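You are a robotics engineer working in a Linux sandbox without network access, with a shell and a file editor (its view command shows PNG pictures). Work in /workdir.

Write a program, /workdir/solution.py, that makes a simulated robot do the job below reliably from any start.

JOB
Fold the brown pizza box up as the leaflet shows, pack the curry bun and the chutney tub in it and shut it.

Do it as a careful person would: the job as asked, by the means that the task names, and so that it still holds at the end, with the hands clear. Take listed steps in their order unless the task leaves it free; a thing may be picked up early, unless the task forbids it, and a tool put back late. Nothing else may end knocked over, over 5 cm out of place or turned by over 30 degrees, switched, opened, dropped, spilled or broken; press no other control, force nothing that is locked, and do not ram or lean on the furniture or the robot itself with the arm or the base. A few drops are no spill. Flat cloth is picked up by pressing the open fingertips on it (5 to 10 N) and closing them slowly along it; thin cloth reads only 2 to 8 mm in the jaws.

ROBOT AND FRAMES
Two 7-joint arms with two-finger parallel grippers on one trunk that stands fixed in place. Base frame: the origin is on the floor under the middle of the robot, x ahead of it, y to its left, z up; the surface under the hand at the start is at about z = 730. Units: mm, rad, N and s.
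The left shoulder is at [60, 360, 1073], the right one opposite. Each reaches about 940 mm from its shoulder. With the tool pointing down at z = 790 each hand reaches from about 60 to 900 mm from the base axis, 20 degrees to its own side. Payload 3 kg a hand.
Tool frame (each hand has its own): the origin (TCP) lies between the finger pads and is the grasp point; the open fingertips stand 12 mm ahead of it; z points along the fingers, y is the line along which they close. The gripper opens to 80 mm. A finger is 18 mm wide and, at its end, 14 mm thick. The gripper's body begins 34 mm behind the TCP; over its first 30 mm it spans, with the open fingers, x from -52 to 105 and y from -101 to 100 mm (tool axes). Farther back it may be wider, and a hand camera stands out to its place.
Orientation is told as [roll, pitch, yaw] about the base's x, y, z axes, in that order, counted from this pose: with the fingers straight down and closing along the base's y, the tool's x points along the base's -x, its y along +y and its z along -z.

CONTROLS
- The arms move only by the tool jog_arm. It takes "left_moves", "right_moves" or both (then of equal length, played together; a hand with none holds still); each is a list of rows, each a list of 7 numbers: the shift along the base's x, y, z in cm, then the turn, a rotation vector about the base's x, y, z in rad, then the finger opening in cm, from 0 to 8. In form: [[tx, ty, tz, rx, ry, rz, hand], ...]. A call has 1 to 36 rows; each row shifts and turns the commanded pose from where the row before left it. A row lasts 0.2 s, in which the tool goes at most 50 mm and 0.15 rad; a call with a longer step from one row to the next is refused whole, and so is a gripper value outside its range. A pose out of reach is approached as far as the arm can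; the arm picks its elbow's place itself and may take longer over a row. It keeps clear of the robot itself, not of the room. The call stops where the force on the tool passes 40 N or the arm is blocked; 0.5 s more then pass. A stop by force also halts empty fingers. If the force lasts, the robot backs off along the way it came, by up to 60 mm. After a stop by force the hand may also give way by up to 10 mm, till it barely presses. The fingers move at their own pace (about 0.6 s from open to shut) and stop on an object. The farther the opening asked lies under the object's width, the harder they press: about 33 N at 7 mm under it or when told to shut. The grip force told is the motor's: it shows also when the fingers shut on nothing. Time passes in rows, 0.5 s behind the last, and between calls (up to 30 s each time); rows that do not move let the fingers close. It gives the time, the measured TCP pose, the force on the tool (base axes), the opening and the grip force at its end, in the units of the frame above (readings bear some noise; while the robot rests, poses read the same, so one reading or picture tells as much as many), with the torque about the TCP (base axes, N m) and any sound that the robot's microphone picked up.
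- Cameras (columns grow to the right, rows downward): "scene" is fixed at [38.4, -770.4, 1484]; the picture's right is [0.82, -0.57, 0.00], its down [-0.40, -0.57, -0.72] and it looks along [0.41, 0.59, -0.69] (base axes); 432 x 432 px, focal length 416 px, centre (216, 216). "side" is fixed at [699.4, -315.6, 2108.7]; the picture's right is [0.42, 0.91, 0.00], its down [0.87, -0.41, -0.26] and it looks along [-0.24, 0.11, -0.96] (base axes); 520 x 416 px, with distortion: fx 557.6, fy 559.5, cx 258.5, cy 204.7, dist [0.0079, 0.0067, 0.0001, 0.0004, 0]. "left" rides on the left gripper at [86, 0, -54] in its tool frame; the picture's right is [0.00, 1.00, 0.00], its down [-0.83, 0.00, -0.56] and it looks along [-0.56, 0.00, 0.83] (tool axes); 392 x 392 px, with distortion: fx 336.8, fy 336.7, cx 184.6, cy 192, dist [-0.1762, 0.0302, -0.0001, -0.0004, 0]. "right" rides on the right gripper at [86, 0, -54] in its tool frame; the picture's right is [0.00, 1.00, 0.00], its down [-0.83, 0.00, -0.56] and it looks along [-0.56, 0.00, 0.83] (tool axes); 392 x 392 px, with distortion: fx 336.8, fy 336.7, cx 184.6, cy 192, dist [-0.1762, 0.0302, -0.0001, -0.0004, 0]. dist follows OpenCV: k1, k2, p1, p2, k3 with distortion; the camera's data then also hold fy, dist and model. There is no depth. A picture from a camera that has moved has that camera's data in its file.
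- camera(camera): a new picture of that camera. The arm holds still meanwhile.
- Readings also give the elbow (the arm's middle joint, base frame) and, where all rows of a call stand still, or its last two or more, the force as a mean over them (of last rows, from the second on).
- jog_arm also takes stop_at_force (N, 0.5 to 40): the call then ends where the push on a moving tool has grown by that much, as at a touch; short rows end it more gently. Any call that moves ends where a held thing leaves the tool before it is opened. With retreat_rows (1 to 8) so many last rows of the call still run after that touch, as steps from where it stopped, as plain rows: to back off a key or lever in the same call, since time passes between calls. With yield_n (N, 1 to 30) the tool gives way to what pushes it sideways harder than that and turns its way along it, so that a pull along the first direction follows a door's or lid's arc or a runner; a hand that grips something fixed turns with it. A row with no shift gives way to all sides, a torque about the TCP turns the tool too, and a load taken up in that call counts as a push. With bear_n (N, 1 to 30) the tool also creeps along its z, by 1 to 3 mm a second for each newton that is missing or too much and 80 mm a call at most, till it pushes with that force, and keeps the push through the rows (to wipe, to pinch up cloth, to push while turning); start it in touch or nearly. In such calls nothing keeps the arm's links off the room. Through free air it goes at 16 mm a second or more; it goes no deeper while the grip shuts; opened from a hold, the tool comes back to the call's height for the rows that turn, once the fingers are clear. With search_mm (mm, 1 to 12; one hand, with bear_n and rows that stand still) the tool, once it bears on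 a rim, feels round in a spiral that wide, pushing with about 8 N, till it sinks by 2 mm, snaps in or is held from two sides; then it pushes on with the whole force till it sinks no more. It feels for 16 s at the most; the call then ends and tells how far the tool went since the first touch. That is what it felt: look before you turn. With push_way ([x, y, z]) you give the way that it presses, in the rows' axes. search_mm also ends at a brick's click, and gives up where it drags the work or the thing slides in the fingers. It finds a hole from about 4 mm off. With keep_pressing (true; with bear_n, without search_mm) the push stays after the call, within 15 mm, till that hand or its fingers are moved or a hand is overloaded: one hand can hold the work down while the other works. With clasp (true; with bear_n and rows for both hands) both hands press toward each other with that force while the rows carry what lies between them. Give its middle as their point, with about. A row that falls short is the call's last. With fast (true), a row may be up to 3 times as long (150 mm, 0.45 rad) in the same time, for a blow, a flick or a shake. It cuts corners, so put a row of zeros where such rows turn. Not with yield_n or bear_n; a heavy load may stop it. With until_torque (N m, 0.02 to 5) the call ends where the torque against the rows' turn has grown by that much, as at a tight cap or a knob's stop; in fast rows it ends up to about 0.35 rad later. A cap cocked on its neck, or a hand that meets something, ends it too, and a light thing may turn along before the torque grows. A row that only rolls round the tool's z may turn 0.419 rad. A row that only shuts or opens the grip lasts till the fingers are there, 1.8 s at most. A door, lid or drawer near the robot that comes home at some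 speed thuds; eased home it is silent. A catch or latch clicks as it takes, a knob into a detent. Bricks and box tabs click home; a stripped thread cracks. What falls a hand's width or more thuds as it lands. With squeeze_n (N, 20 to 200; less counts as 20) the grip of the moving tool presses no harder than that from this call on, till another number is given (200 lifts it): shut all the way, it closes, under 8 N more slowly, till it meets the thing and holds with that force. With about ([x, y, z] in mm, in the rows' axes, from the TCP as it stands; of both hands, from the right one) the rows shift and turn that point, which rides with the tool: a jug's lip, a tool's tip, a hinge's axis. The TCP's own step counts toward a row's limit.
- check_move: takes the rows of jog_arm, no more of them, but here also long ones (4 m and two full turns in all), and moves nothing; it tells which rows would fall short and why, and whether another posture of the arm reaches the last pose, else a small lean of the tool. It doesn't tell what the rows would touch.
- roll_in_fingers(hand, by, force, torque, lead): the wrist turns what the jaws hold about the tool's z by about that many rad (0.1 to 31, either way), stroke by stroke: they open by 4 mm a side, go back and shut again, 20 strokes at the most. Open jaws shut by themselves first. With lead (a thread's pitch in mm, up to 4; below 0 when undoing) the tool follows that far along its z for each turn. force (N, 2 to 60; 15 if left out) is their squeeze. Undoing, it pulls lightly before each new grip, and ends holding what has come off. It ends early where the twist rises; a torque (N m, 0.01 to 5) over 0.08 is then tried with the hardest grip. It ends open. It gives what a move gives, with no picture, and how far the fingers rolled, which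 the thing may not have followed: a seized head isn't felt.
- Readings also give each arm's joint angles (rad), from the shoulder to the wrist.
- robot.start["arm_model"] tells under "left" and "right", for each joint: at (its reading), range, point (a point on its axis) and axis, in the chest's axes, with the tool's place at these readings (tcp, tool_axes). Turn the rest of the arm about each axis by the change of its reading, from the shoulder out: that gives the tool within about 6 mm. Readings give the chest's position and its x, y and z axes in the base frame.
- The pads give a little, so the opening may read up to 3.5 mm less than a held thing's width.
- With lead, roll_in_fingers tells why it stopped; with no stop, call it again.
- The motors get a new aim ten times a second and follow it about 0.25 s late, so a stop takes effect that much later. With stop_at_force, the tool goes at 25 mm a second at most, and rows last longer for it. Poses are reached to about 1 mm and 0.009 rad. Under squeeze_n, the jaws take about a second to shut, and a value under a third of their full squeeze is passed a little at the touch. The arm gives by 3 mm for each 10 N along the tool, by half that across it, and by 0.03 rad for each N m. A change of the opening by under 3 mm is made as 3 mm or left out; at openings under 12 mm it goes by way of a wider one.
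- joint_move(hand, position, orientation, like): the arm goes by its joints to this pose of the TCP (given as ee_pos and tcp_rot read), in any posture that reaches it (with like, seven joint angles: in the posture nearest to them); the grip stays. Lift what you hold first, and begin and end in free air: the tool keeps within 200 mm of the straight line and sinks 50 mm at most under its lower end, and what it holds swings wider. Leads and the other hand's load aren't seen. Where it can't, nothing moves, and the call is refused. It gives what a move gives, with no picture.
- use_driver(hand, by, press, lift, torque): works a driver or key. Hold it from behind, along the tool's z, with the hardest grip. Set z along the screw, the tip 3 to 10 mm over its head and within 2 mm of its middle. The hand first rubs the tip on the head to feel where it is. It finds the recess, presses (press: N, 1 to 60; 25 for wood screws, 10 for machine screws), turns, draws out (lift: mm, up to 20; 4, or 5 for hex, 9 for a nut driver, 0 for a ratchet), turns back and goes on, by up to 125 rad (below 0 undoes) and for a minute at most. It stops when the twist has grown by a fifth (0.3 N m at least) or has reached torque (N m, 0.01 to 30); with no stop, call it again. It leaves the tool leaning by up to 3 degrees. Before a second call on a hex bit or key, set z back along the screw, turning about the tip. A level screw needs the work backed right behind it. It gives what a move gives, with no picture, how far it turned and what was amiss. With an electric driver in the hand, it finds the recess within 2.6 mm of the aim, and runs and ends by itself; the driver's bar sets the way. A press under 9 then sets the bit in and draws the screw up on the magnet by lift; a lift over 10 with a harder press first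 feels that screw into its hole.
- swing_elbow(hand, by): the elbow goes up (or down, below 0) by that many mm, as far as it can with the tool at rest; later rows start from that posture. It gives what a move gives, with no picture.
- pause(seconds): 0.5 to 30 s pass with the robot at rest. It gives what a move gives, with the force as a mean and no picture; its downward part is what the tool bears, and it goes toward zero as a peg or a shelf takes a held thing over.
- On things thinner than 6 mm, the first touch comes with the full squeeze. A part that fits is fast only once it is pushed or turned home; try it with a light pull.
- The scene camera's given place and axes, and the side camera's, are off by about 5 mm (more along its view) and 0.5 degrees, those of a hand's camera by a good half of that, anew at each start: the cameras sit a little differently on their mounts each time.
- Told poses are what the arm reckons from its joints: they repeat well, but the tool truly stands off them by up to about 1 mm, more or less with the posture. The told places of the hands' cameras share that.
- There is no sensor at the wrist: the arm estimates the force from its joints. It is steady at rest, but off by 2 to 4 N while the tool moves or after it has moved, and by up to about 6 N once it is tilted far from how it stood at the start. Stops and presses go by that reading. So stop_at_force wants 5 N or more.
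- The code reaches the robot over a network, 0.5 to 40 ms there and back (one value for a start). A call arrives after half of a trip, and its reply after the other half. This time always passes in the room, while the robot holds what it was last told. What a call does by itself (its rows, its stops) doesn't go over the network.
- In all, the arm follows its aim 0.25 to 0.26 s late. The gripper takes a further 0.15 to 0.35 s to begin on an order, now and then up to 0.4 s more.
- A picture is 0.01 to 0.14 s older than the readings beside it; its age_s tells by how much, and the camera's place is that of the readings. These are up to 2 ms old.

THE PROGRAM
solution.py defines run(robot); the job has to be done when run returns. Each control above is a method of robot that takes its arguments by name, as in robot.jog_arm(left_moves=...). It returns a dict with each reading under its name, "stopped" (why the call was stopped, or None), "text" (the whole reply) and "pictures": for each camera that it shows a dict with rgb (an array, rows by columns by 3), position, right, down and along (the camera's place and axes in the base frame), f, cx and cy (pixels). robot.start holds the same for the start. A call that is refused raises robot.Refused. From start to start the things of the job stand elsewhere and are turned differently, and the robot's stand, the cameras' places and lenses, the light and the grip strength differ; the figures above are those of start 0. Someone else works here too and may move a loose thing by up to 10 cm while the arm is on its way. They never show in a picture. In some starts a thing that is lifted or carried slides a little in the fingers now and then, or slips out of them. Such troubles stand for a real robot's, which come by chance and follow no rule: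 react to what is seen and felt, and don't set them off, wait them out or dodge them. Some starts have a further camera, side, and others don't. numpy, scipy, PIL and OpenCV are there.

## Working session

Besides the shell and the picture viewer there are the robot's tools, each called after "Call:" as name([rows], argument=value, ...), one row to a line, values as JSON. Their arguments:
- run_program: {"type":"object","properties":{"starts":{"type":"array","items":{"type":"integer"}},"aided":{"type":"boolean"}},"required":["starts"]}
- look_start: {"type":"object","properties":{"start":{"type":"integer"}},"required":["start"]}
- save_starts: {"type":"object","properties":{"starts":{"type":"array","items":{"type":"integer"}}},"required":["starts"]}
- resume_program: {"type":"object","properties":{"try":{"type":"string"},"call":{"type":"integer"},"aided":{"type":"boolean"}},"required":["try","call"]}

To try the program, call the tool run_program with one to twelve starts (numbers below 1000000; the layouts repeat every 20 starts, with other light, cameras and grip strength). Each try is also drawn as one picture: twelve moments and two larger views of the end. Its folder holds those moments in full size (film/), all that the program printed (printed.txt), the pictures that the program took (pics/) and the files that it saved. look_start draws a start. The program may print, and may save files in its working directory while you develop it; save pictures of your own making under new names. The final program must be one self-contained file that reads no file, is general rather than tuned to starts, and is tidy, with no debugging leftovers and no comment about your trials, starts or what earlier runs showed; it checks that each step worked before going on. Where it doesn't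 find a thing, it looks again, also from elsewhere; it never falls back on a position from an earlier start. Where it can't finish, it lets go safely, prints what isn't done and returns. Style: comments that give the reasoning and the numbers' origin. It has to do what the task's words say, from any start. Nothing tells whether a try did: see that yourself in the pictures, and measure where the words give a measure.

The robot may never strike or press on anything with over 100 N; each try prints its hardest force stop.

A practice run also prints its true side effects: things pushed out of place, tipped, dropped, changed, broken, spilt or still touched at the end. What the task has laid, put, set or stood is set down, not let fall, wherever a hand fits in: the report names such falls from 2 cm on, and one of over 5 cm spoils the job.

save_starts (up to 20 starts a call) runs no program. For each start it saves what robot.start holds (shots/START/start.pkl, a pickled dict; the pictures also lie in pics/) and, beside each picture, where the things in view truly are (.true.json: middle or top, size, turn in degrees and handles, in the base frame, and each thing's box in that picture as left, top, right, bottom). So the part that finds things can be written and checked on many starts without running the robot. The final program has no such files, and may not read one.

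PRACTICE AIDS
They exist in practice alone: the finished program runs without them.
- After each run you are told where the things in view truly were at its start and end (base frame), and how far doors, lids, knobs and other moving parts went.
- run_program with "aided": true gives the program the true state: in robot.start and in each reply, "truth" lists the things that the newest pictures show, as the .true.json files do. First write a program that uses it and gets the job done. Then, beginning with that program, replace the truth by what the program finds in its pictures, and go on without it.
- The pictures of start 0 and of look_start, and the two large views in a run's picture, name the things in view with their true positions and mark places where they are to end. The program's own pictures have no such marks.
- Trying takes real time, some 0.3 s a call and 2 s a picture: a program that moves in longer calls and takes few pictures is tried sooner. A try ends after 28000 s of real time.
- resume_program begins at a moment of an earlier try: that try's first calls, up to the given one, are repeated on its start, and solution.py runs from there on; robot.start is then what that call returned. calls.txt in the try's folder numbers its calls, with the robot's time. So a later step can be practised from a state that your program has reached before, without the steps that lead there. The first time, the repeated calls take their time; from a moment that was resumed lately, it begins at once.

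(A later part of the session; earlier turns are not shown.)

```bash
cd /workdir && sed -n 1,330p src/e_job.py
```

```text
# --------------------------------------------------------------------------------------- the job

class Edge:
    """The free edge of a panel, and the hand that works on it. Where its jaws close across the edge, or are turned by
    some degrees to it, the pad of the open hand's outer finger does the work, else the side of both fingers. A slanted
    edge is pushed square to itself: by slant mm along v for each mm inward. whole is the same edge swinging about a
    crease farther in."""

    def __init__(self, panel, hand, crease, outward, depth, slant=0.0, turn=0, whole=None):
        self.panel, self.hand, self.depth, self.slant, self.turn = panel, hand, depth, slant, turn
        self.whole = whole or self
        self.crease, self.outward = vec(*crease, 0), vec(*outward, 0)
        self.facing = unit(self.outward + (0, slant, 0))
        self.grip = OPEN if outward[0] or turn else NARROW

    def finger(self, out, up, into=0.0, lean=0.0):
        """The hand with that finger's lower corner so far out from the crease and up from the table."""
        corner = self.crease + out * self.outward + vec(0, -self.slant * into, up + 0.5)
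        if self.grip == NARROW:
            tool, aside = leaning(self.hand, lean), 0
        else:       # tipped by 2.5 degrees, the other finger clears the card
            tool = turn_z(self.turn) @ ACROSS[self.hand]
            outer = np.sign(tool[:, 1] @ self.outward)
            tool, aside = tool @ turn_x(2.5 * outer), outer * OPEN / 2
        return corner - tool @ vec(-FINGER_WIDE / 2 * abs(self.outward[1]), aside, 0), tool

    def against(self, angle, into, under):
        """The finger against the panel at that angle, under mm below its edge and pressed into it. The narrow hand
        leans more and more, which keeps its body away from the other one."""
        c, s = cos_sin(angle)
        into *= self.facing @ self.outward
        if angle > 90:
            out, up = (self.depth - under) * c, (self.depth - under) * s
        else:
            out, up = (self.depth - into) * c, (self.depth - 0.3 * into) * s - under
        return self.finger(out + CARD / 2 * s, up + CARD / 2 * (1 - c), into, max(angle - 50, 0) / 4)


def on_lid(back_wall, lid, along, u=0.0, inside=0.0):
    """A place on the lid's outer face, along mm from its crease, with back wall and lid at these angles."""
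    turn, shift = Box({'back wall': back_wall, 'lid': lid}).frames()['lid']
    return turn @ vec(u, LID_V - along, inside) + shift - vec(0, 0, TABLE_Z)


class Job:
    """The steps of the job. Unless a step sets another frame, places are (u, v, w) in the box frame."""

    TRIES = 4
    HOME = {LEFT: (470, 60, 200), RIGHT: (480, -370, 200)}      # free air with room for a joint move
    REST_V = {LEFT: 170, RIGHT: -300}       # a hand waits over its own end of the blank
    BEST_SPOT = vec(440, -75)       # both arms are at ease over the blank here
    VIEW_HEIGHT = 170               # from here a camera takes in the blank's whole width

    def __init__(self, robot):
        self.robot = robot
        self.hands = Hands(robot)
        self.cameras = {LEFT: Camera(), RIGHT: Camera()}
        self.box = Box()
        self.room = None        # what stands about on the table, and where its edge is
        self.last_seen = {}     # of bun and tub
        self.held = None        # by which hand, and how, the box is pressed down

    def steps(self):
        # Room that the hands need, as (u, v) from the middle of the base: 40 mm beyond the flat far side while a finger
        # pries that up, less once it stands; and in front 37 mm beyond the flat inner wall, or 45 beyond the tray.
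        for_blank, for_walls, for_tray = (170, FRONT_EDGE_V + 37), (152, FRONT_EDGE_V + 37), (152, BASE_V + 45)
        return [('find the blank', self.survey),
                ('draw the blank clear of the board', self.draw_clear),
                ('fold the near side up', lambda: self.fold_side(NEAR)),
                ('move the blank to free room', lambda: self.move_box(for_blank)),
                ('fold the far side up', lambda: self.fold_side(FAR)),
                ('give the right arm room', lambda: self.move_box(for_walls)),
                ('fold the back ears in', lambda: self.fold_ears(BACK, 150)),
                ('fold the front ears in', lambda: self.fold_ears(FRONT, 125)),
                ('fold the front wall up', self.fold_front_wall),
                ('lock the inner wall', self.lock_inner_wall),
                ('set the back ears', lambda: self.fold_ears(BACK, 165, dwell=8)),
                ('bring the lid within reach', lambda: self.move_box(for_tray, Hands.REACH - 20)),
                ('fold the near wing', lambda: self.fold_wing(NEAR)),
                ('fold the far wing', lambda: self.fold_wing(FAR)),
                ('fold the flap', self.fold_flap),
                ('raise back wall and lid', self.raise_lid),
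                ('pack the curry bun', lambda: self.pack(BUN)),
                ('pack the chutney tub', lambda: self.pack(TUB)),
                ('shut the box', self.shut)]

    def work(self):
        steps = self.steps()
        for done, (name, step) in enumerate(steps):
            if not self.attempt(name, step):
                print('Not done:', '; '.join(name for name, _ in steps[done:]))
                return
        print('The box is folded, packed and shut.')

    def attempt(self, name, step):
        for tried in range(self.TRIES):
            try:
                if tried:
                    self.find_again()
                step()
                return True
            except (Failed, self.robot.Refused) as trouble:
                print(f'Could not {name}: {trouble}')
                self.let_go()
        return False

    def let_go(self):
        """Opens jaws that hold something, lifts both hands off the work and takes them apart."""
        hands, self.held = self.hands, None

        def open_up(hand):
            if hands.force(hand)[2] > 6:        # fingers that open under a press jar the arm
                hands.shift(hand, 0, 0, hands.force(hand)[2] / 2.5, step=3)
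            if 1.5 < hands.opening(hand) < OPEN - 3:
                hands.jaws(hand, OPEN)

        def lift(height, apart):
            """Each hand also goes up to that far toward its own end, 200 mm from the middle."""
            stops = {}
            for hand, sign in ((LEFT, 1), (RIGHT, -1)):
                u, v, w = hands.tip(hand)
                stops[hand] = hands.reachable(hand, (u, v + sign * np.clip(200 - sign * v, 0, apart), max(w, height)))
            hands.fly_together(stops, grip=None, step=20)

        for move in (lambda: open_up(LEFT), lambda: open_up(RIGHT), lambda: lift(60, 0), lambda: lift(120, 100)):
            for _ in range(2):
                try:
                    move()
                    break
                except (Failed, self.robot.Refused) as trouble:
                    print(f'A hand could not draw back: {trouble}')

    # ---- looking

    def picture(self, hand):
        data = self.robot.camera(camera=hand)['pictures'][hand]
        return Picture(self.cameras[hand], data, [
            (*self.hands.pose(each), hand_blocks(self.hands.opening(each), each == hand)) for each in (LEFT, RIGHT)])

    def believe(self, box):
        self.box = box
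        self.hands.set_frame(*box.place)

    def fit(self, box, pictures, changed=None):
        """changed gives panels with the range of angles they may stand at; other folded ones may have crept.
        The place is fitted first, or a small shift of the box is taken for a large turn of a panel."""
        changed = changed or {}
        choices = [[{name: angle} for angle in range(low, high + 1, 4)] for name, (low, high) in changed.items()]
        loose = {'x': 6, 'y': 6, 'yaw': 2}
        box, _ = fit_box(sweep(box, pictures, choices), pictures, loose, reaches=(16, 8))
        loose.update({name: 10 if name in changed else 3 for name in PANELS if name in changed or box[name]})
        box, share = fit_box(sweep(box, pictures, choices), pictures, loose, reaches=(8, 4, 3))
        check(share > 0.35, 'the box is not seen where it was')
        self.believe(box)

    def look(self, hands, changed=None):
        self.fit(self.box, [self.picture(hand) for hand in hands], changed)

    def view(self, hand, v, height=VIEW_HEIGHT, u=0):
        return self.hands.reachable(hand, (u, v, height), easy=True), ACROSS[hand]

    def look_from(self, hand, v, changed=None, u=0, height=VIEW_HEIGHT):
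        """Looks with one hand from there and with the other, unless it holds the box, from where it waits, at least
        190 mm away."""
        views = {hand: self.view(hand, v, height, u)}
        if not self.held:
            other_v = max(self.REST_V[LEFT], v + 190) if hand == RIGHT else min(self.REST_V[RIGHT], v - 190)
            views[OTHER[hand]] = self.view(OTHER[hand], other_v)
        self.hands.fly_together(views)
        if not self.held:
            self.hands.limit_swing()
        self.look(views, changed)

    def go_home(self):
        """Takes both arms up into their working posture."""
        hands = self.hands
        hands.set_frame(0, 0, 0)
        try:
            above = {hand: hands.reachable(hand, (*hands.tip(hand)[:2], 200)) for hand in self.HOME}
            for part in (0, 0.5, 1):
                hands.fly_together({hand: tip + part * (self.HOME[hand] - tip) for hand, tip in above.items()})
                hands.limit_swing()
        except Failed:      # an arm at the end of a joint's range gets out by the joint move, if it is high enough
            if min(hands.tip(hand)[2] for hand in self.HOME) < 100:
                raise
        for hand, place in self.HOME.items():
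            hands.take_posture(hand, place, ACROSS[hand])
        hands.limit_swing()
        hands.set_frame(*self.box.place)

    def survey(self):
        """Finds the blank, the things and free room from high up, and learns the cameras' true places from
        the blank's outline seen from several sides."""
        hands, pictures = self.hands, []
        hands.set_frame(0, 0, 0)
        tool = turn_y(24) @ DOWN        # the cameras then look nearly straight down
        for left_y, right_y in ((300, -90), (60, -370)):
            hands.fly_together({LEFT: ((430, left_y, 320), tool), RIGHT: ((430, right_y, 320), tool)})
            pictures += [self.picture(LEFT), self.picture(RIGHT)]
        box, share = fit_box(TopView(pictures).find_box(Box()), pictures, {'x': 20, 'y': 20, 'yaw': 5})
        check(share > 0.2, 'no blank is in view')
        for thing in (BUN, TUB):
            self.last_seen[thing] = next((place for place in map(thing.find, pictures) if place is not None), None)

        self.believe(box)
        self.go_home()
        views = []
        for left_v, right_v, height in ((120, -150, self.VIEW_HEIGHT), (150, -240, 100)):
            hands.fly_together({LEFT: self.view(LEFT, left_v, height), RIGHT: self.view(RIGHT, right_v, height)})
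            views += [self.picture(LEFT), self.picture(RIGHT)]
        box, share = fit_box(box, pictures + views, {'x': 20, 'y': 20, 'yaw': 5}, list(self.cameras.values()))
        check(share > 0.45, 'the blank is not seen alike from all sides')
        self.believe(box)
        top = TopView(pictures)
        self.room = top.clutter(box), top.table_edge()

    def free_spot(self, beyond, reach):
        """The place for the box, squared up to the robot, that leaves the hands room all round it, up to the (u, v)
        beyond, and has the far wing within that reach of the left shoulder. The whole base stays on the table, and
        it goes little to the right, where the pictures end."""
        clutter, table_edge = self.room
        best = vec(self.BEST_SPOT[0], max(self.BEST_SPOT[1], self.box['y']))

        def cost(spot):
            low, high = spot + (-150, -375), spot + beyond      # a finger's room beside the near side and the flap
            intrusion = np.minimum(clutter - low, high - clutter).min(axis=1)
            too_far = np.linalg.norm(spot + (85, SHOULDER_V - 8) - Hands.SHOULDER[LEFT]) - reach
            return 20 * intrusion.max(initial=0) + 30 * max(too_far, 0) + np.linalg.norm(spot - best)

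        return min((vec(x, y) for x in np.arange(max(table_edge + 105, 380), 540, 5)
                    for y in self.box['y'] + np.arange(-80, 160, 5)), key=cost)

    def find_again(self):
        """After a mishap: looks from both ends for the box as it was last folded. It may lie 100 mm off."""
        if self.room is None:
            return
        self.go_home()
        self.hands.fly_together({LEFT: self.view(LEFT, 150, 240), RIGHT: self.view(RIGHT, -230, 240)})
        pictures, box = [self.picture(LEFT), self.picture(RIGHT)], self.box
        walls = [LOCKED, *UNLOCKED] if box['inner wall'] else [{}]
        for reach in (120, 40, 15):
            choices = [[{name: box[name] + scale * by} for by in np.linspace(-reach, reach, 17)]
                       for name, scale in (('x', 1), ('y', 1), ('yaw', 0.3))]
            box = sweep(box, pictures, choices + [self.lid_choice(), walls])
        self.fit(box, pictures)

    def lid_choice(self):
        """How back wall and lid may stand: once the flap is folded, anyhow."""
        if not self.box['flap']:
            return [{}]
        return [{'back wall': wall, 'lid': lid} for wall in range(0, 91, 6) for lid in range(0, wall + 7, 6)]

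    # ---- holding and moving the box

    def descend(self, hand, tip, tool, grip=OPEN):
        """Brings the hand down from over the walls to the place, by way of the heights where its reach changes."""
        self.hands.fly(hand, *[self.hands.reachable(hand, (*tip[:2], w)) for w in (75, 48) if w > tip[2]], tip,
                       tool=tool, grip=grip, step=30)

    def rise(self, hand, easy=False):
        """Takes the hand up over the walls."""
        u, v, w = self.hands.aimed_tip(hand)
        self.hands.fly(hand, *[self.hands.reachable(hand, (u, v, max(w, height)), easy) for height in (48, 75)],
                       step=25)

    def release(self):
        """Lifts the hand that presses the box down."""
        if self.held:
            hand, self.held = self.held[0], None
            self.hands.shift(hand, 0, 0, 14, step=7)
            self.rise(hand, easy=True)

    def hold(self, hand, v, force=28, u=None, grip=OPEN):
        """Presses the card onto the table with the open fingers. Their friction stands up to nearly that force
        where the push points at them, and to about half of it where it passes 110 mm aside."""
        hands = self.hands
        if self.held != (hand, v, u):
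            self.release()
            if hands.cramped():
                self.go_home()
            self.look_from(hand, v, height=90)
            above = self.view(hand, v, 45)[0]       # off the middle where the arm is cramped
            place = np.clip(above[0], 0, 45) if u is None else u, v
            hands.fly(hand, above, (*place, 12), grip=grip, step=30)
            hands.go(hand, (*place, 4.5), (*place, 1), step=2.5)
            self.held = hand, v, u
        check(hands.press(hand, force) > force / 2, 'the holding hand meets nothing')

    @staticmethod
    def way_to_side(sign, v, tool):
        """Tipped, the hand keeps its wrist off the leaflet or its shoulder, and its outer finger passes higher."""
        tipped = turn_y(-10 * sign) @ tool
        return ((sign * 70, v, 52), tipped), ((sign * 90, v, 24), tipped), ((sign * 90, v, 14), tool)

    def pinch_side(self, hand, sign, v, tool):
        """Takes a side between the jaws, which sets it upright."""
        hands = self.hands
        hands.fly(hand, *self.way_to_side(sign, v, tool), grip=OPEN, step=20)
        hands.go(hand, (sign * 90, v, 9), (sign * BASE_U, v, 9), step=3)
        hands.jaws(hand, 0, rows=5, squeeze_n=35)
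        check(CARD - 2 < hands.opening(hand) < CARD + 5, 'the side is not between the jaws')

    def unpinch(self, hand, sign, v, tool):
        self.hands.jaws(hand, OPEN)
        self.hands.fly(hand, *self.way_to_side(sign, v, tool)[1::-1], step=20)

    def draw_clear(self):
        """An ear that rises hard by the board would take the board's edge along. The pads grip the card better than
        the table does, so the flat blank follows a light press."""
        clutter = (self.room[0] - self.box.place[:2]) @ turn_z(self.box['yaw'])[:2, :2]
        if (np.abs(clutter - (-105, 110)) < 50).all(axis=1).any():      # round the near front ear
            self.hold(RIGHT, -53, force=12)
            self.hands.shift(RIGHT, *self.hands.axes.T @ (0, -25, 0), step=5)
            self.believe(self.box.but({'y': self.box['y'] - 25}))
            self.release()

    def move_box(self, beyond, reach=np.inf):
        """Slides the box to the free spot by its near side."""
        hands, goal = self.hands, vec(*self.free_spot(beyond, reach), 0)
        for _ in range(self.TRIES):
            if (np.abs(self.box.place - goal) < (12, 12, 3)).all():
                return
            self.release()
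            hands.limit_swing()
            hands.fly(RIGHT, self.view(RIGHT, self.REST_V[RIGHT]))
            self.pinch_side(LEFT, NEAR, 0, ACROSS[LEFT])
            start = self.box.place
            self.believe(self.box.but(zip(Box.PLACE, goal)))
```

```bash
cd /workdir && sed -n 330,740p src/e_job.py
```

```text
            self.believe(self.box.but(zip(Box.PLACE, goal)))
            hands.fly(RIGHT, self.view(RIGHT, self.REST_V[RIGHT]))
            hands.set_frame(0, 0, 0)
            drawn_back = start[0], min(start[1], goal[1]), start[2]     # or a corner swings into the board
            hands.go(LEFT, *[(turn_z(yaw) @ vec(-BASE_U, 0, 9) + (x, y, 0), turn_z(yaw) @ ACROSS[LEFT])
                             for x, y, yaw in np.linspace(drawn_back, goal, 13)], step=15)
            hands.set_frame(*goal)
            self.unpinch(LEFT, NEAR, 0, ACROSS[LEFT])
            self.look_from(LEFT, 110)
        raise Failed('the box does not follow the hand')

    # ---- folding

    def drag_up(self, edge):
        """The fingertip stands on the table beside a flat panel, is pressed against its cut edge and takes it up by
        friction. That takes about 14 N on the edge; the held box stands up to 21."""
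        hands, hand, depth = self.hands, edge.hand, edge.depth
        self.descend(hand, *edge.finger(depth + 7, 8), edge.grip)
        # The edge is only 3 mm high: the finger first feels for the table's level, as the arm reckons it.
        hands.go(hand, *[edge.finger(depth + 6, up) for up in (2.5, *np.arange(1.6, -2.1, -0.9))], step=3)
        level = np.clip(hands.tip(hand)[2] - edge.finger(0, 0)[0][2], -1, 1)
        bite = [edge.against(0, into, -level - up) for into, up in ((-6, 0.8), (3.5, 0.8), (3.5, -2.5), (6, -2.5))]
        hands.go(hand, *bite, step=2.5)
        into = 6
        for _ in range(2):      # the arms give 1 mm for 2 to 4 N
            into += np.clip((21 - hands.force(hand) @ edge.facing) / 2.8, -3, 4)
            hands.go(hand, edge.against(0, into, 2.5 - level), step=2.5)
        hands.go(hand, *[(edge if angle <= 20 else edge.whole).against(angle, into + angle / 20, 2.5 - level)
                         for angle in range(6, 49, 7)], step=8)
        hands.go(hand, edge.finger(depth + 10, 35), step=20)
        self.rise(hand)

    def pry(self, edge, hold, view_v):
        """Gets a flat panel to stay off the table; from 6 degrees on a finger's corner finds its way under it. A crease
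        keeps about 0.56 of what it is bent past 10 degrees."""
        for _ in range(6):
            hold()
            if self.box[edge.panel] > 6:
                return
            self.drag_up(edge)
            self.look_from(edge.hand, view_v, {edge.panel: (0, 28)})
        raise Failed('its edge does not come off the table')

    def bend(self, edge, top, under, dwell=0, press=()):
        """Slides the finger under a pried panel and carries it over to the angle top. The longer the crease is
        kept there, the less it springs back."""
        hands, hand, depth, rest = self.hands, edge.hand, edge.depth, self.box[edge.panel]
        out = depth * cos_sin(rest)[0]
        self.descend(hand, *edge.finger(out + 8, 8), edge.grip)
        way = [edge.against(angle, 5, under) for angle in (*range(20, top, 10), top) if angle > rest]
        hands.go(hand, edge.finger(out + 5, 2), edge.finger(out - 3, 2), *way, *press, step=6)
        if dwell:
            hands.wait(dwell)
        hands.go(hand, *[edge.against(angle, 5, under) for angle in range(top - 10, 60, -15)],
                 edge.finger(0.8 * depth + 5, 0.75 * depth), edge.finger(0.8 * depth + 5, depth + 30), step=20)

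    def fold_side(self, sign):
        """Bent as far as the holding hand leaves room, a side stays up at about 70 degrees."""
        edge = Edge(('side', sign), LEFT, (sign * BASE_U, 53), (sign, 0), SIDE_DEEP)
        self.pry(edge, lambda: self.hold(RIGHT, -53), 130)
        self.bend(edge, 128, 10, dwell=20)
        self.look_from(LEFT, 130, {edge.panel: (0, 90)}, u=80 * sign)       # from the middle, its angle hardly shows
        check(self.box[edge.panel] > 50, 'it does not stay up')

    def fold_ears(self, end, top, dwell=0):
        """The outer finger of the half open hand sweeps each ear round its crease up to the angle top, 36 mm out from
        the crease and at half the side's height. The side leans outward, and the ear's path with it."""
        hands, hand, grip = self.hands, LEFT if end == FRONT else RIGHT, 50
        if end == FRONT:
            self.hold(RIGHT, -64, force=24)
        else:
            self.hold(LEFT, 64 if self.box['front wall'] else 112, force=18)
        height = 25
        hands.fly(hand, hands.reachable(hand, (0, end * 170, 75)), (0, end * 170, height), tool=ACROSS[hand], grip=grip)
        for sign in (FAR, NEAR):
            slope = 1 / math.tan(math.radians(self.box['side', sign] + 5))

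            def roll(angle):
                """Takes the wrist away from the leaflet, or from the shoulder; less so over the other ear."""
                return turn_y(-sign * np.interp(angle, (0, 60), (15, 7)))

            def against(angle, gap=0.0):
                c, s = cos_sin(angle)
                clear = FINGER_THICK / 2 * abs(c) + FINGER_WIDE / 2 * abs(s) + CARD / 2 + gap
                u, v = BASE_U + 30 * slope - 36 * s + clear * c, SIDE_V + 36 * c + clear * s
                finger = vec(sign * u, end * v, height + 22 * slope * s)
                return (finger - roll(angle)[:, 0] * sign * (grip + FINGER_THICK) / 2,
                        roll(angle) @ leaning(hand, min(angle / 8, 14)))

            def beyond(angle, gap):
                """The same, drawn back past the ear's tip."""
                u, _, w = against(angle, gap)[0]
                return (u, end * 170, w), roll(angle) @ ACROSS[hand]

            first = max(self.box['ear', sign, end] - 25, 0)
            hands.go(hand, beyond(first, 14), against(first, 14), step=20)
            hands.go(hand, *map(against, np.linspace(first, top, 11)), step=15)
            if dwell:
                hands.wait(dwell)
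            hands.go(hand, *map(against, range(top - 15, 44, -15)), against(45, 10), beyond(45, 10), step=20)
        hands.go(hand, hands.reachable(hand, (0, end * 170, 75)))
        ears = [('ear', sign, end) for sign in (FAR, NEAR)]
        self.believe(self.box.but(dict.fromkeys(ears, 0.63 * (top - 30) + 1.5 * dwell)))        # what the crease keeps
        self.look_from(hand, 130 * end, dict.fromkeys(ears, (0, 110)))
        check(min(self.box[ear] for ear in ears) > 35, 'an ear still stands out')

    def fold_front_wall(self):
        """Lifted by its edge, between the tabs, the strip first gives at the wall top. From there it is taken up as a
        whole, or the inner wall's crease would go soft and later take all the bend. A wall that stays low is pushed
        flat by the ears."""
        depth = FRONT_EDGE_V - BASE_V
        whole = Edge('front wall', LEFT, (12, BASE_V), (0, 1), depth, turn=20)
        edge = Edge('wall top', LEFT, (12, TOP_V), (0, 1), FRONT_EDGE_V - TOP_V, turn=20, whole=whole)
        self.pry(edge, lambda: self.hold(RIGHT, -64), 170)
        self.bend(Edge('front wall', LEFT, (0, BASE_V), (0, 1), depth), 110, 15, dwell=10)
        self.believe(self.box.but({'wall top': 14}))        # left over from prying
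        self.look_from(LEFT, 170, {'front wall': (0, 90)})
        check(self.box['front wall'] > 35, 'it does not stay up')

    def lock_inner_wall(self):
        """The inner wall goes over the ears and down, till its tabs are in their slots."""
        if self.box['front wall'] < 30 and not self.box['inner wall']:
            self.fold_front_wall()
        self.release()
        if self.hands.cramped():
            self.go_home()
            self.look_from(LEFT, 170)
        if self.box['front wall'] < 75:
            self.tuck_inner_wall()
            self.seat_tabs()
        elif self.hands.clicks < 2:     # one for each tab
            self.straddle_walls()
            self.seat_tabs()
        walls = dict.fromkeys(('front wall', ('side', FAR), ('side', NEAR)), (45, 95))
        self.look_from(RIGHT, -130, walls)
        check(min(self.box[name] for name in walls) > 80, 'the walls spring open')

    def straddle_walls(self):
        """Brings the left jaws down round the front wall and the inner wall."""
        self.hands.fly(LEFT, (0, 80, max(self.hands.tip(LEFT)[2], 65)), (0, 80, 60), tool=DOWN, grip=40)
        self.hands.go(LEFT, (0, 80, 7.5), step=5)

    def tuck_inner_wall(self):
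        """The rear finger pushes the inner wall over and down. Meanwhile the right hand sets one side after the other
        upright, so that its ear gets between the two walls."""
        hands, grasp = self.hands, (-65, leaning(RIGHT, 15))
        hands.clicks = 0
        self.pinch_side(RIGHT, FAR, *grasp)
        hands.shift(RIGHT, 0, 0, -7, step=2)        # presses the box onto the table with about 18 N
        hands.fly(LEFT, (0, 205, 110), (0, 205, 47), tool=DOWN, grip=30)
        # (v, w) along the arc of the inner wall's edge, as first the front wall rises and then its top bends over.
        roof = ((169, 50), (149, 62), (129, 72), (114, 76), (103, 71), (95, 64), (90, 57), (87, 52))
        if self.box['inner wall']:      # bent over before, it stands lower
            roof = ((160, 30), (140, 38), (128, 44), (118, 52), (99, 53), (87, 52))
        hands.go(LEFT, *[(0, v, w) for v, w in roof], step=6)
        hands.shift(RIGHT, 0, 0, 7, step=3)
        self.unpinch(RIGHT, FAR, *grasp)
        self.pinch_side(RIGHT, NEAR, *grasp)
        self.believe(self.box.but(LOCKED))
        hands.go(LEFT, (0, 83, 45), (0, 81, 38), (0, 80, 30), (0, 80, 7.5), step=3)
        self.unpinch(RIGHT, NEAR, *grasp)
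        hands.fly(RIGHT, self.view(RIGHT, -150, 90))

    def seat_tabs(self):
        """With the jaws round the two walls: squeezes them together, which brings the tabs over their slots,
        and draws the inner one down till they catch. A push on the wall's top clicks them home if that did not."""
        hands = self.hands
        for _ in range(self.TRIES + 1):
            hands.go(LEFT, *[(0, 85, 7.5)] * 8, grip=0, squeeze_n=200, step=2)
            if hands.opening(LEFT) > 13:        # three layers are 9 mm; the tabs may jam on the base before that
                hands.jaws(LEFT, hands.opening(LEFT) + 6)
                continue
            hands.jaws(LEFT, 0, squeeze_n=20)       # the layers then slide on each other from about 24 N on
            hands.press(LEFT, 30, lambda: hands.clicks >= 2 or hands.tip(LEFT)[2] < CARD + 2)
            hands.go(LEFT, hands.tip(LEFT), step=3)
            hands.jaws(LEFT, 20, rows=5)
            if hands.holds(LEFT):       # a wall that springs back pushes the jaws open
                continue
            hands.go(LEFT, (0, 85, 65), step=20)
            for u in (0, -45, 45):      # the middle, then over each tab
                if hands.clicks < 2:
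                    hands.fly(LEFT, (u, 88, 56), grip=0)
                    hands.go(LEFT, (u, 88, WALL_TOP - 1), step=2)
                    firm = hands.press(LEFT, 22) > 15 and abs(hands.tip(LEFT)[2] - WALL_TOP) < 3
                    hands.go(LEFT, (u, 88, 65), step=10)
                    check(firm, 'the wall has sprung open')
            if hands.clicks >= 2:
                return
            self.straddle_walls()
        raise Failed('the tabs do not click home')

    def fold_wing(self, sign):
        """A wing has to stand square by itself to pass inside the side: it is pressed nearly flat for a while. Being
        short, it takes a harder push than a side; at its slanted shoulder that push points at the holding hand."""
        edge = Edge(('wing', sign), LEFT, (sign * WING_U, SHOULDER_V), (sign, 0), SHOULDER_DEEP, SHOULDER_SLANT)
        self.pry(edge, lambda: self.hold(RIGHT, -272, u=-9 * sign, grip=72), -100)      # clear of both wings' sweep
        edge = Edge(edge.panel, LEFT, (sign * WING_U, -174), (sign, 0), WING_DEEP)
        self.bend(edge, 160, 7, dwell=20, press=[edge.finger(-26, up) for up in (9, 7, 5)])
        self.look_from(LEFT, -100, {edge.panel: (0, 110)}, u=75 * sign)
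        check(self.box[edge.panel] > 82, 'it springs back too far')

    def fold_flap(self):
        """The flap has to stay about 15 degrees short of square: its spring is what holds the lid shut."""
        self.hands.swing = Hands.HALF_SWING
        self.pry(Edge('flap', RIGHT, (35, FLAP_V), (0, -1), FLAP_DEEP, turn=-20), lambda: self.hold(LEFT, -185), -380)
        self.bend(Edge('flap', RIGHT, (0, FLAP_V), (0, -1), FLAP_DEEP), 145, 8)
        self.release()
        self.look_from(RIGHT, -380, {'flap': (0, 110)}, u=75)
        check(self.box['flap'] > 38, 'it springs back too far')     # from 52 degrees on, its outline stays the same

    def raise_lid(self):
        """The lid is lifted by its far wing till it stays off the table, then pushed upright from behind."""
        hands = self.hands
        hands.swing = Hands.LEAST_SWING
        self.hold(LEFT, 55, force=16)
        if self.box['back wall'] < 12:      # too low for a finger to get behind it
            def by_wing(angle):
                """The hand turns along with the lid, nearly."""
                return on_lid(angle, 0, 127, WING_U, 13.5), leaning(RIGHT, 15 - 0.8 * angle)

            tip, tool = by_wing(0)
            hands.fly(RIGHT, tip + (0, -13, 50), tool=tool, grip=30)
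            hands.go(RIGHT, tip, step=15)
            hands.jaws(RIGHT, 0, rows=5, squeeze_n=20)
            check(CARD - 2 < hands.opening(RIGHT) < CARD + 5, 'the wing is not between the jaws')
            hands.go(RIGHT, *map(by_wing, (*range(5, 71, 6), *range(64, 21, -7))), step=25)
            hands.jaws(RIGHT, 30)
            hands.shift(RIGHT, *hands.aimed_tool(RIGHT)[:, 2] * -50)
            self.look_from(RIGHT, -300, {'back wall': (0, 45)})
            check(self.box['back wall'] > 12, 'the lid falls back onto the table')

        tool = leaning(RIGHT, 30)

        def behind(angle):
            """Past upright, the back wall stands against the ears and the lid's own crease gives."""
            return on_lid(min(angle, 90), max(angle - 90, 0), 160) - turn_x(30) @ vec(0, FINGER_WIDE / 2, 0)

        first = self.box['back wall'] - 4
        hands.fly(RIGHT, behind(first) + (0, -50, 90), behind(first) + (0, -45, 0), tool=tool, grip=NARROW)
        hands.go(RIGHT, *map(behind, np.linspace(first, 103, 13)), step=20)
        hands.wait(30)      # the crease sets
        clear = behind(35) + (0, -40, 0)
        hands.go(RIGHT, *map(behind, np.linspace(95, 35, 8)), clear, clear + (0, 0, 60), step=25)
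        self.release()
        self.look_from(RIGHT, -320, {'back wall': (0, 80)}, height=200)
        check(self.box['back wall'] > 30, 'the back wall does not stay up')

    # ---- packing

    def search(self, thing):
        """Looks where the thing was last seen, then round there, then all over the left hand's part of the table."""
        hands, last = self.hands, self.last_seen[thing]
        views = [(x, y, 260) for y in (120, 320, -100) for x in (400, 600)]
        if last is not None:
            views = [(*last[:2], 150), (*last[:2], 260)] + views
        hands.set_frame(0, 0, 0)
        for x, y, height in views:
            # Its camera stands 86 mm aside and looks 34 degrees inward: this brings the place between the fingers.
            hands.fly(LEFT, hands.reachable(LEFT, (x, y - 20 + 0.25 * height, height)), tool=ACROSS[LEFT], grip=OPEN)
            place = thing.find(self.picture(LEFT))
            if place is not None:
                return place
        raise Failed('it is nowhere to be seen')

    def hover(self, thing, place):
        """Comes close over the thing, jaws across it, till a last look finds it still there. Gives its frame."""
        hands = self.hands
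        for _ in range(4):
            yaw = (place[3] + 135) % 180 - 135 if thing is BUN else 0      # least turn to how it goes into the box
            hands.set_frame(*place[:2], yaw)
            hands.fly(LEFT, (20, 0, 85), tool=DOWN, grip=72)
            seen = thing.find(self.picture(LEFT))
            if seen is not None and np.linalg.norm(seen[:2] - place[:2]) < 15:      # a far look is that uncertain
                frame = *seen[:2], yaw + ((seen[3] - yaw + 90) % 180 - 90 if thing is BUN else 0)
                hands.set_frame(*frame)
                self.last_seen[thing] = seen
                return frame
            place = self.search(thing) if seen is None else seen
        raise Failed('it does not lie still')

    def in_tray(self, thing, place):
        """Whether the thing stands on the base, clear of where wings and flap come down."""
        u, v, _ = turn_z(-self.box['yaw']) @ (place[:3] - vec(self.box['x'], self.box['y'], 0))
        extent = np.linalg.norm(turn_z(place[3] - self.box['yaw']) * thing.half_axes, axis=1)
        return abs(u) + extent[0] < 76 and -84 < v - extent[1] and v + extent[1] < 72 and place[2] < 12

    def take(self, thing):
        """Takes the thing that lies under the hand, and gives the height of its foot."""
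        hands = self.hands
        hands.fly(LEFT, (0, 0, 50), tool=DOWN)
        foot = hands.touch_down(LEFT)       # on the board, the table or the card
        check(foot < BOARD + 6, 'a finger meets it from above')
        hands.go(LEFT, (0, 0, foot + 4.5), step=3)
        hands.jaws(LEFT, 56, squeeze_n=20)      # just short of either thing, so that the last step is a small one
        hands.jaws(LEFT, thing.grip)
        for _ in range(4):      # jaws that take a soft thing for a rigid one press on for a moment, then come back
            hands.wait(1)
            if hands.opening(LEFT) > thing.grip - 1:
                break
        check(hands.holds(LEFT), 'the jaws close on nothing')
        return foot

    def bring(self, frame, spot, tool, over_foot):
        """Lifts what the hand holds well over the walls and sets its foot down on the spot."""
        hands, height = self.hands, WALL_TOP + 20 + over_foot
        hands.fly(LEFT, (*hands.tip(LEFT)[:2], height), step=10, loaded=True)
        hands.set_frame(*frame)
        hands.fly(LEFT, (*spot[:2], height), tool=tool, step=20, loaded=True)
        hands.fly(LEFT, vec(*spot) + (0, 0, over_foot + 5), step=10, loaded=True)
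        hands.fly(LEFT, vec(*spot) + (0, 0, over_foot), step=2)

    def leave_tub(self, spot):
        """The rim of its lid may catch on a pad, and the tub then rises with the open jaws. Fingers that go on down to
        the card free it. In a lift of 18 mm, a tub that stays behind moves 45 rows up the picture; a caught one 10."""
        hands = self.hands

        def row():
            rows = np.nonzero(lid_coloured(cv2.GaussianBlur(self.picture(LEFT).rgb, (0, 0), 2.0)))[0]
            check(len(rows), 'it is not between the jaws')
            return np.median(rows)

        for _ in range(self.TRIES):
            hands.fly(LEFT, spot, spot, spot + (0, 0, 2), step=2)
            hands.jaws(LEFT, OPEN)
            before = row()
            hands.fly(LEFT, spot + (0, 0, 20), step=5)
            if before - row() > 25:
                return
        raise Failed('it hangs on a finger')

    def pack(self, thing):
        """The bun goes lengthwise into the near half, the tub beside it: both stay clear of wings and flap."""
        hands = self.hands
        u, tool = (-24, ACROSS[LEFT]) if thing is BUN else (40, DOWN)
        place = self.search(thing)
        if self.in_tray(thing, place):
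            return
        source = self.hover(thing, place)
        foot = self.take(thing)
        over_foot = hands.tip(LEFT)[2] - foot
        try:
            self.bring(self.box.place, (u, -5, CARD), tool, over_foot)
        except Failed:
            if hands.holds(LEFT):
                self.bring(source, (0, 0, foot), DOWN, over_foot)
            raise
        hands.jaws(LEFT, 62, rows=4)        # wide open beside the bun, a finger would meet the wall
        if thing is TUB:
            self.leave_tub(vec(u, -5, CARD))
        hands.go(LEFT, (u, -5, 90), step=20)
        hands.fly(LEFT, self.view(LEFT, 30, 150), grip=OPEN)
        picture = self.picture(LEFT)
        self.fit(self.box, [picture, self.picture(RIGHT)])
        place = self.last_seen[thing] = thing.find(picture)
        check(place is not None and self.in_tray(thing, place), 'it does not lie inside the tray')

    # ---- shutting

    def shut(self):
        """The front finger of the open right hand brings the lid over, while the left fingertips keep the tray from
        sliding. It stays over the lid till that is seen to stay down: a lid that springs open again is hard to shut."""
        hands = self.hands
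        back_wall, first = self.box['back wall'], self.box['back wall'] + self.box['lid'] - 7

        def pushing(angle):
            """angle counts back wall and lid together. The finger backs toward the crease to make room."""
            wall = min(back_wall + angle - first - 7, 90)
            along, lean = np.interp(angle, (110, 145, 160), (160, 87, 76)), np.interp(angle, (130, 160), (30, 20))
            corner = OPEN / 2 + FINGER_THICK * (180 - angle > lean)
            return on_lid(wall, angle - wall, along) - turn_x(lean) @ vec(0, corner, 0), turn_x(lean) @ DOWN

        # The left hand comes from the front, lying back by 60 degrees with its camera on top, out of the lid's sweep.
        hands.fly(LEFT, ((0, 170, 130), DOWN), ((0, 170, 130), ACROSS[RIGHT]),
                  ((0, 125, 70), turn_x(-60) @ ACROSS[RIGHT]), grip=NARROW)
        hands.go(LEFT, (0, 96, 45), step=8)
        tip, tool = pushing(first)
        hands.fly(RIGHT, tip + (0, -50, 70), tip + (0, -25, 0), tool=tool, grip=OPEN)
        hands.go(RIGHT, *map(pushing, np.linspace(first, 150, 20)), step=15, stop_at_force=20)
        hands.fly(RIGHT, pushing(160), step=3, stop_at_force=12)        # a wing that lands on a side stops it
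        hands.go(LEFT, (0, 122, 45), step=10)
        for _ in range(self.TRIES):
            try:
                self.tuck_flap(pushing)
            except Failed as trouble:
                print(f'The lid does not go down: {trouble}')
            hands.fly(RIGHT, pushing(160), step=5)
            hands.fly(LEFT, (0, 135, hands.tip(LEFT)[2]), (0, 150, 130), step=20)
            self.believe(self.box.but({'back wall': 89, 'lid': 91, 'flap': 88}))
            self.look((LEFT, RIGHT), {'lid': (64, 96)})
            if self.box['back wall'] + self.box['lid'] > 172:       # 180 is level; a flap on the wall leaves 168
                hands.fly(RIGHT, (0, -110, 150), step=20)
                return
        raise Failed('the lid does not stay down')

    def tuck_flap(self, pushing):
        """With the lid 14 degrees short of level, the flap's edge swings 5 mm or more over the front wall. The left
        fingertips, whose upper corner stands 8 mm higher than their middle, follow its arc till it is behind the wall,
        and keep it there while the lid comes down. A flap that lands on the wall stops the right hand."""
        hands = self.hands
        hands.fly(LEFT, (0, 122, 68), step=20)
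        hands.fly(RIGHT, pushing(166), step=3, stop_at_force=12)
        hands.go(LEFT, (0, 110, 67), (0, 97, 60), (0, 82.5, 59.5), step=3)
        hands.fly_together({LEFT: (0, 82.5, 56.5), RIGHT: pushing(172)}, grip=None, step=1, stop_at_force=15)
        hands.go(LEFT, (0, 125, 59), step=5)
        hands.go(RIGHT, pushing(180), step=1, stop_at_force=20)


def run(robot):
    Job(robot).work()
```

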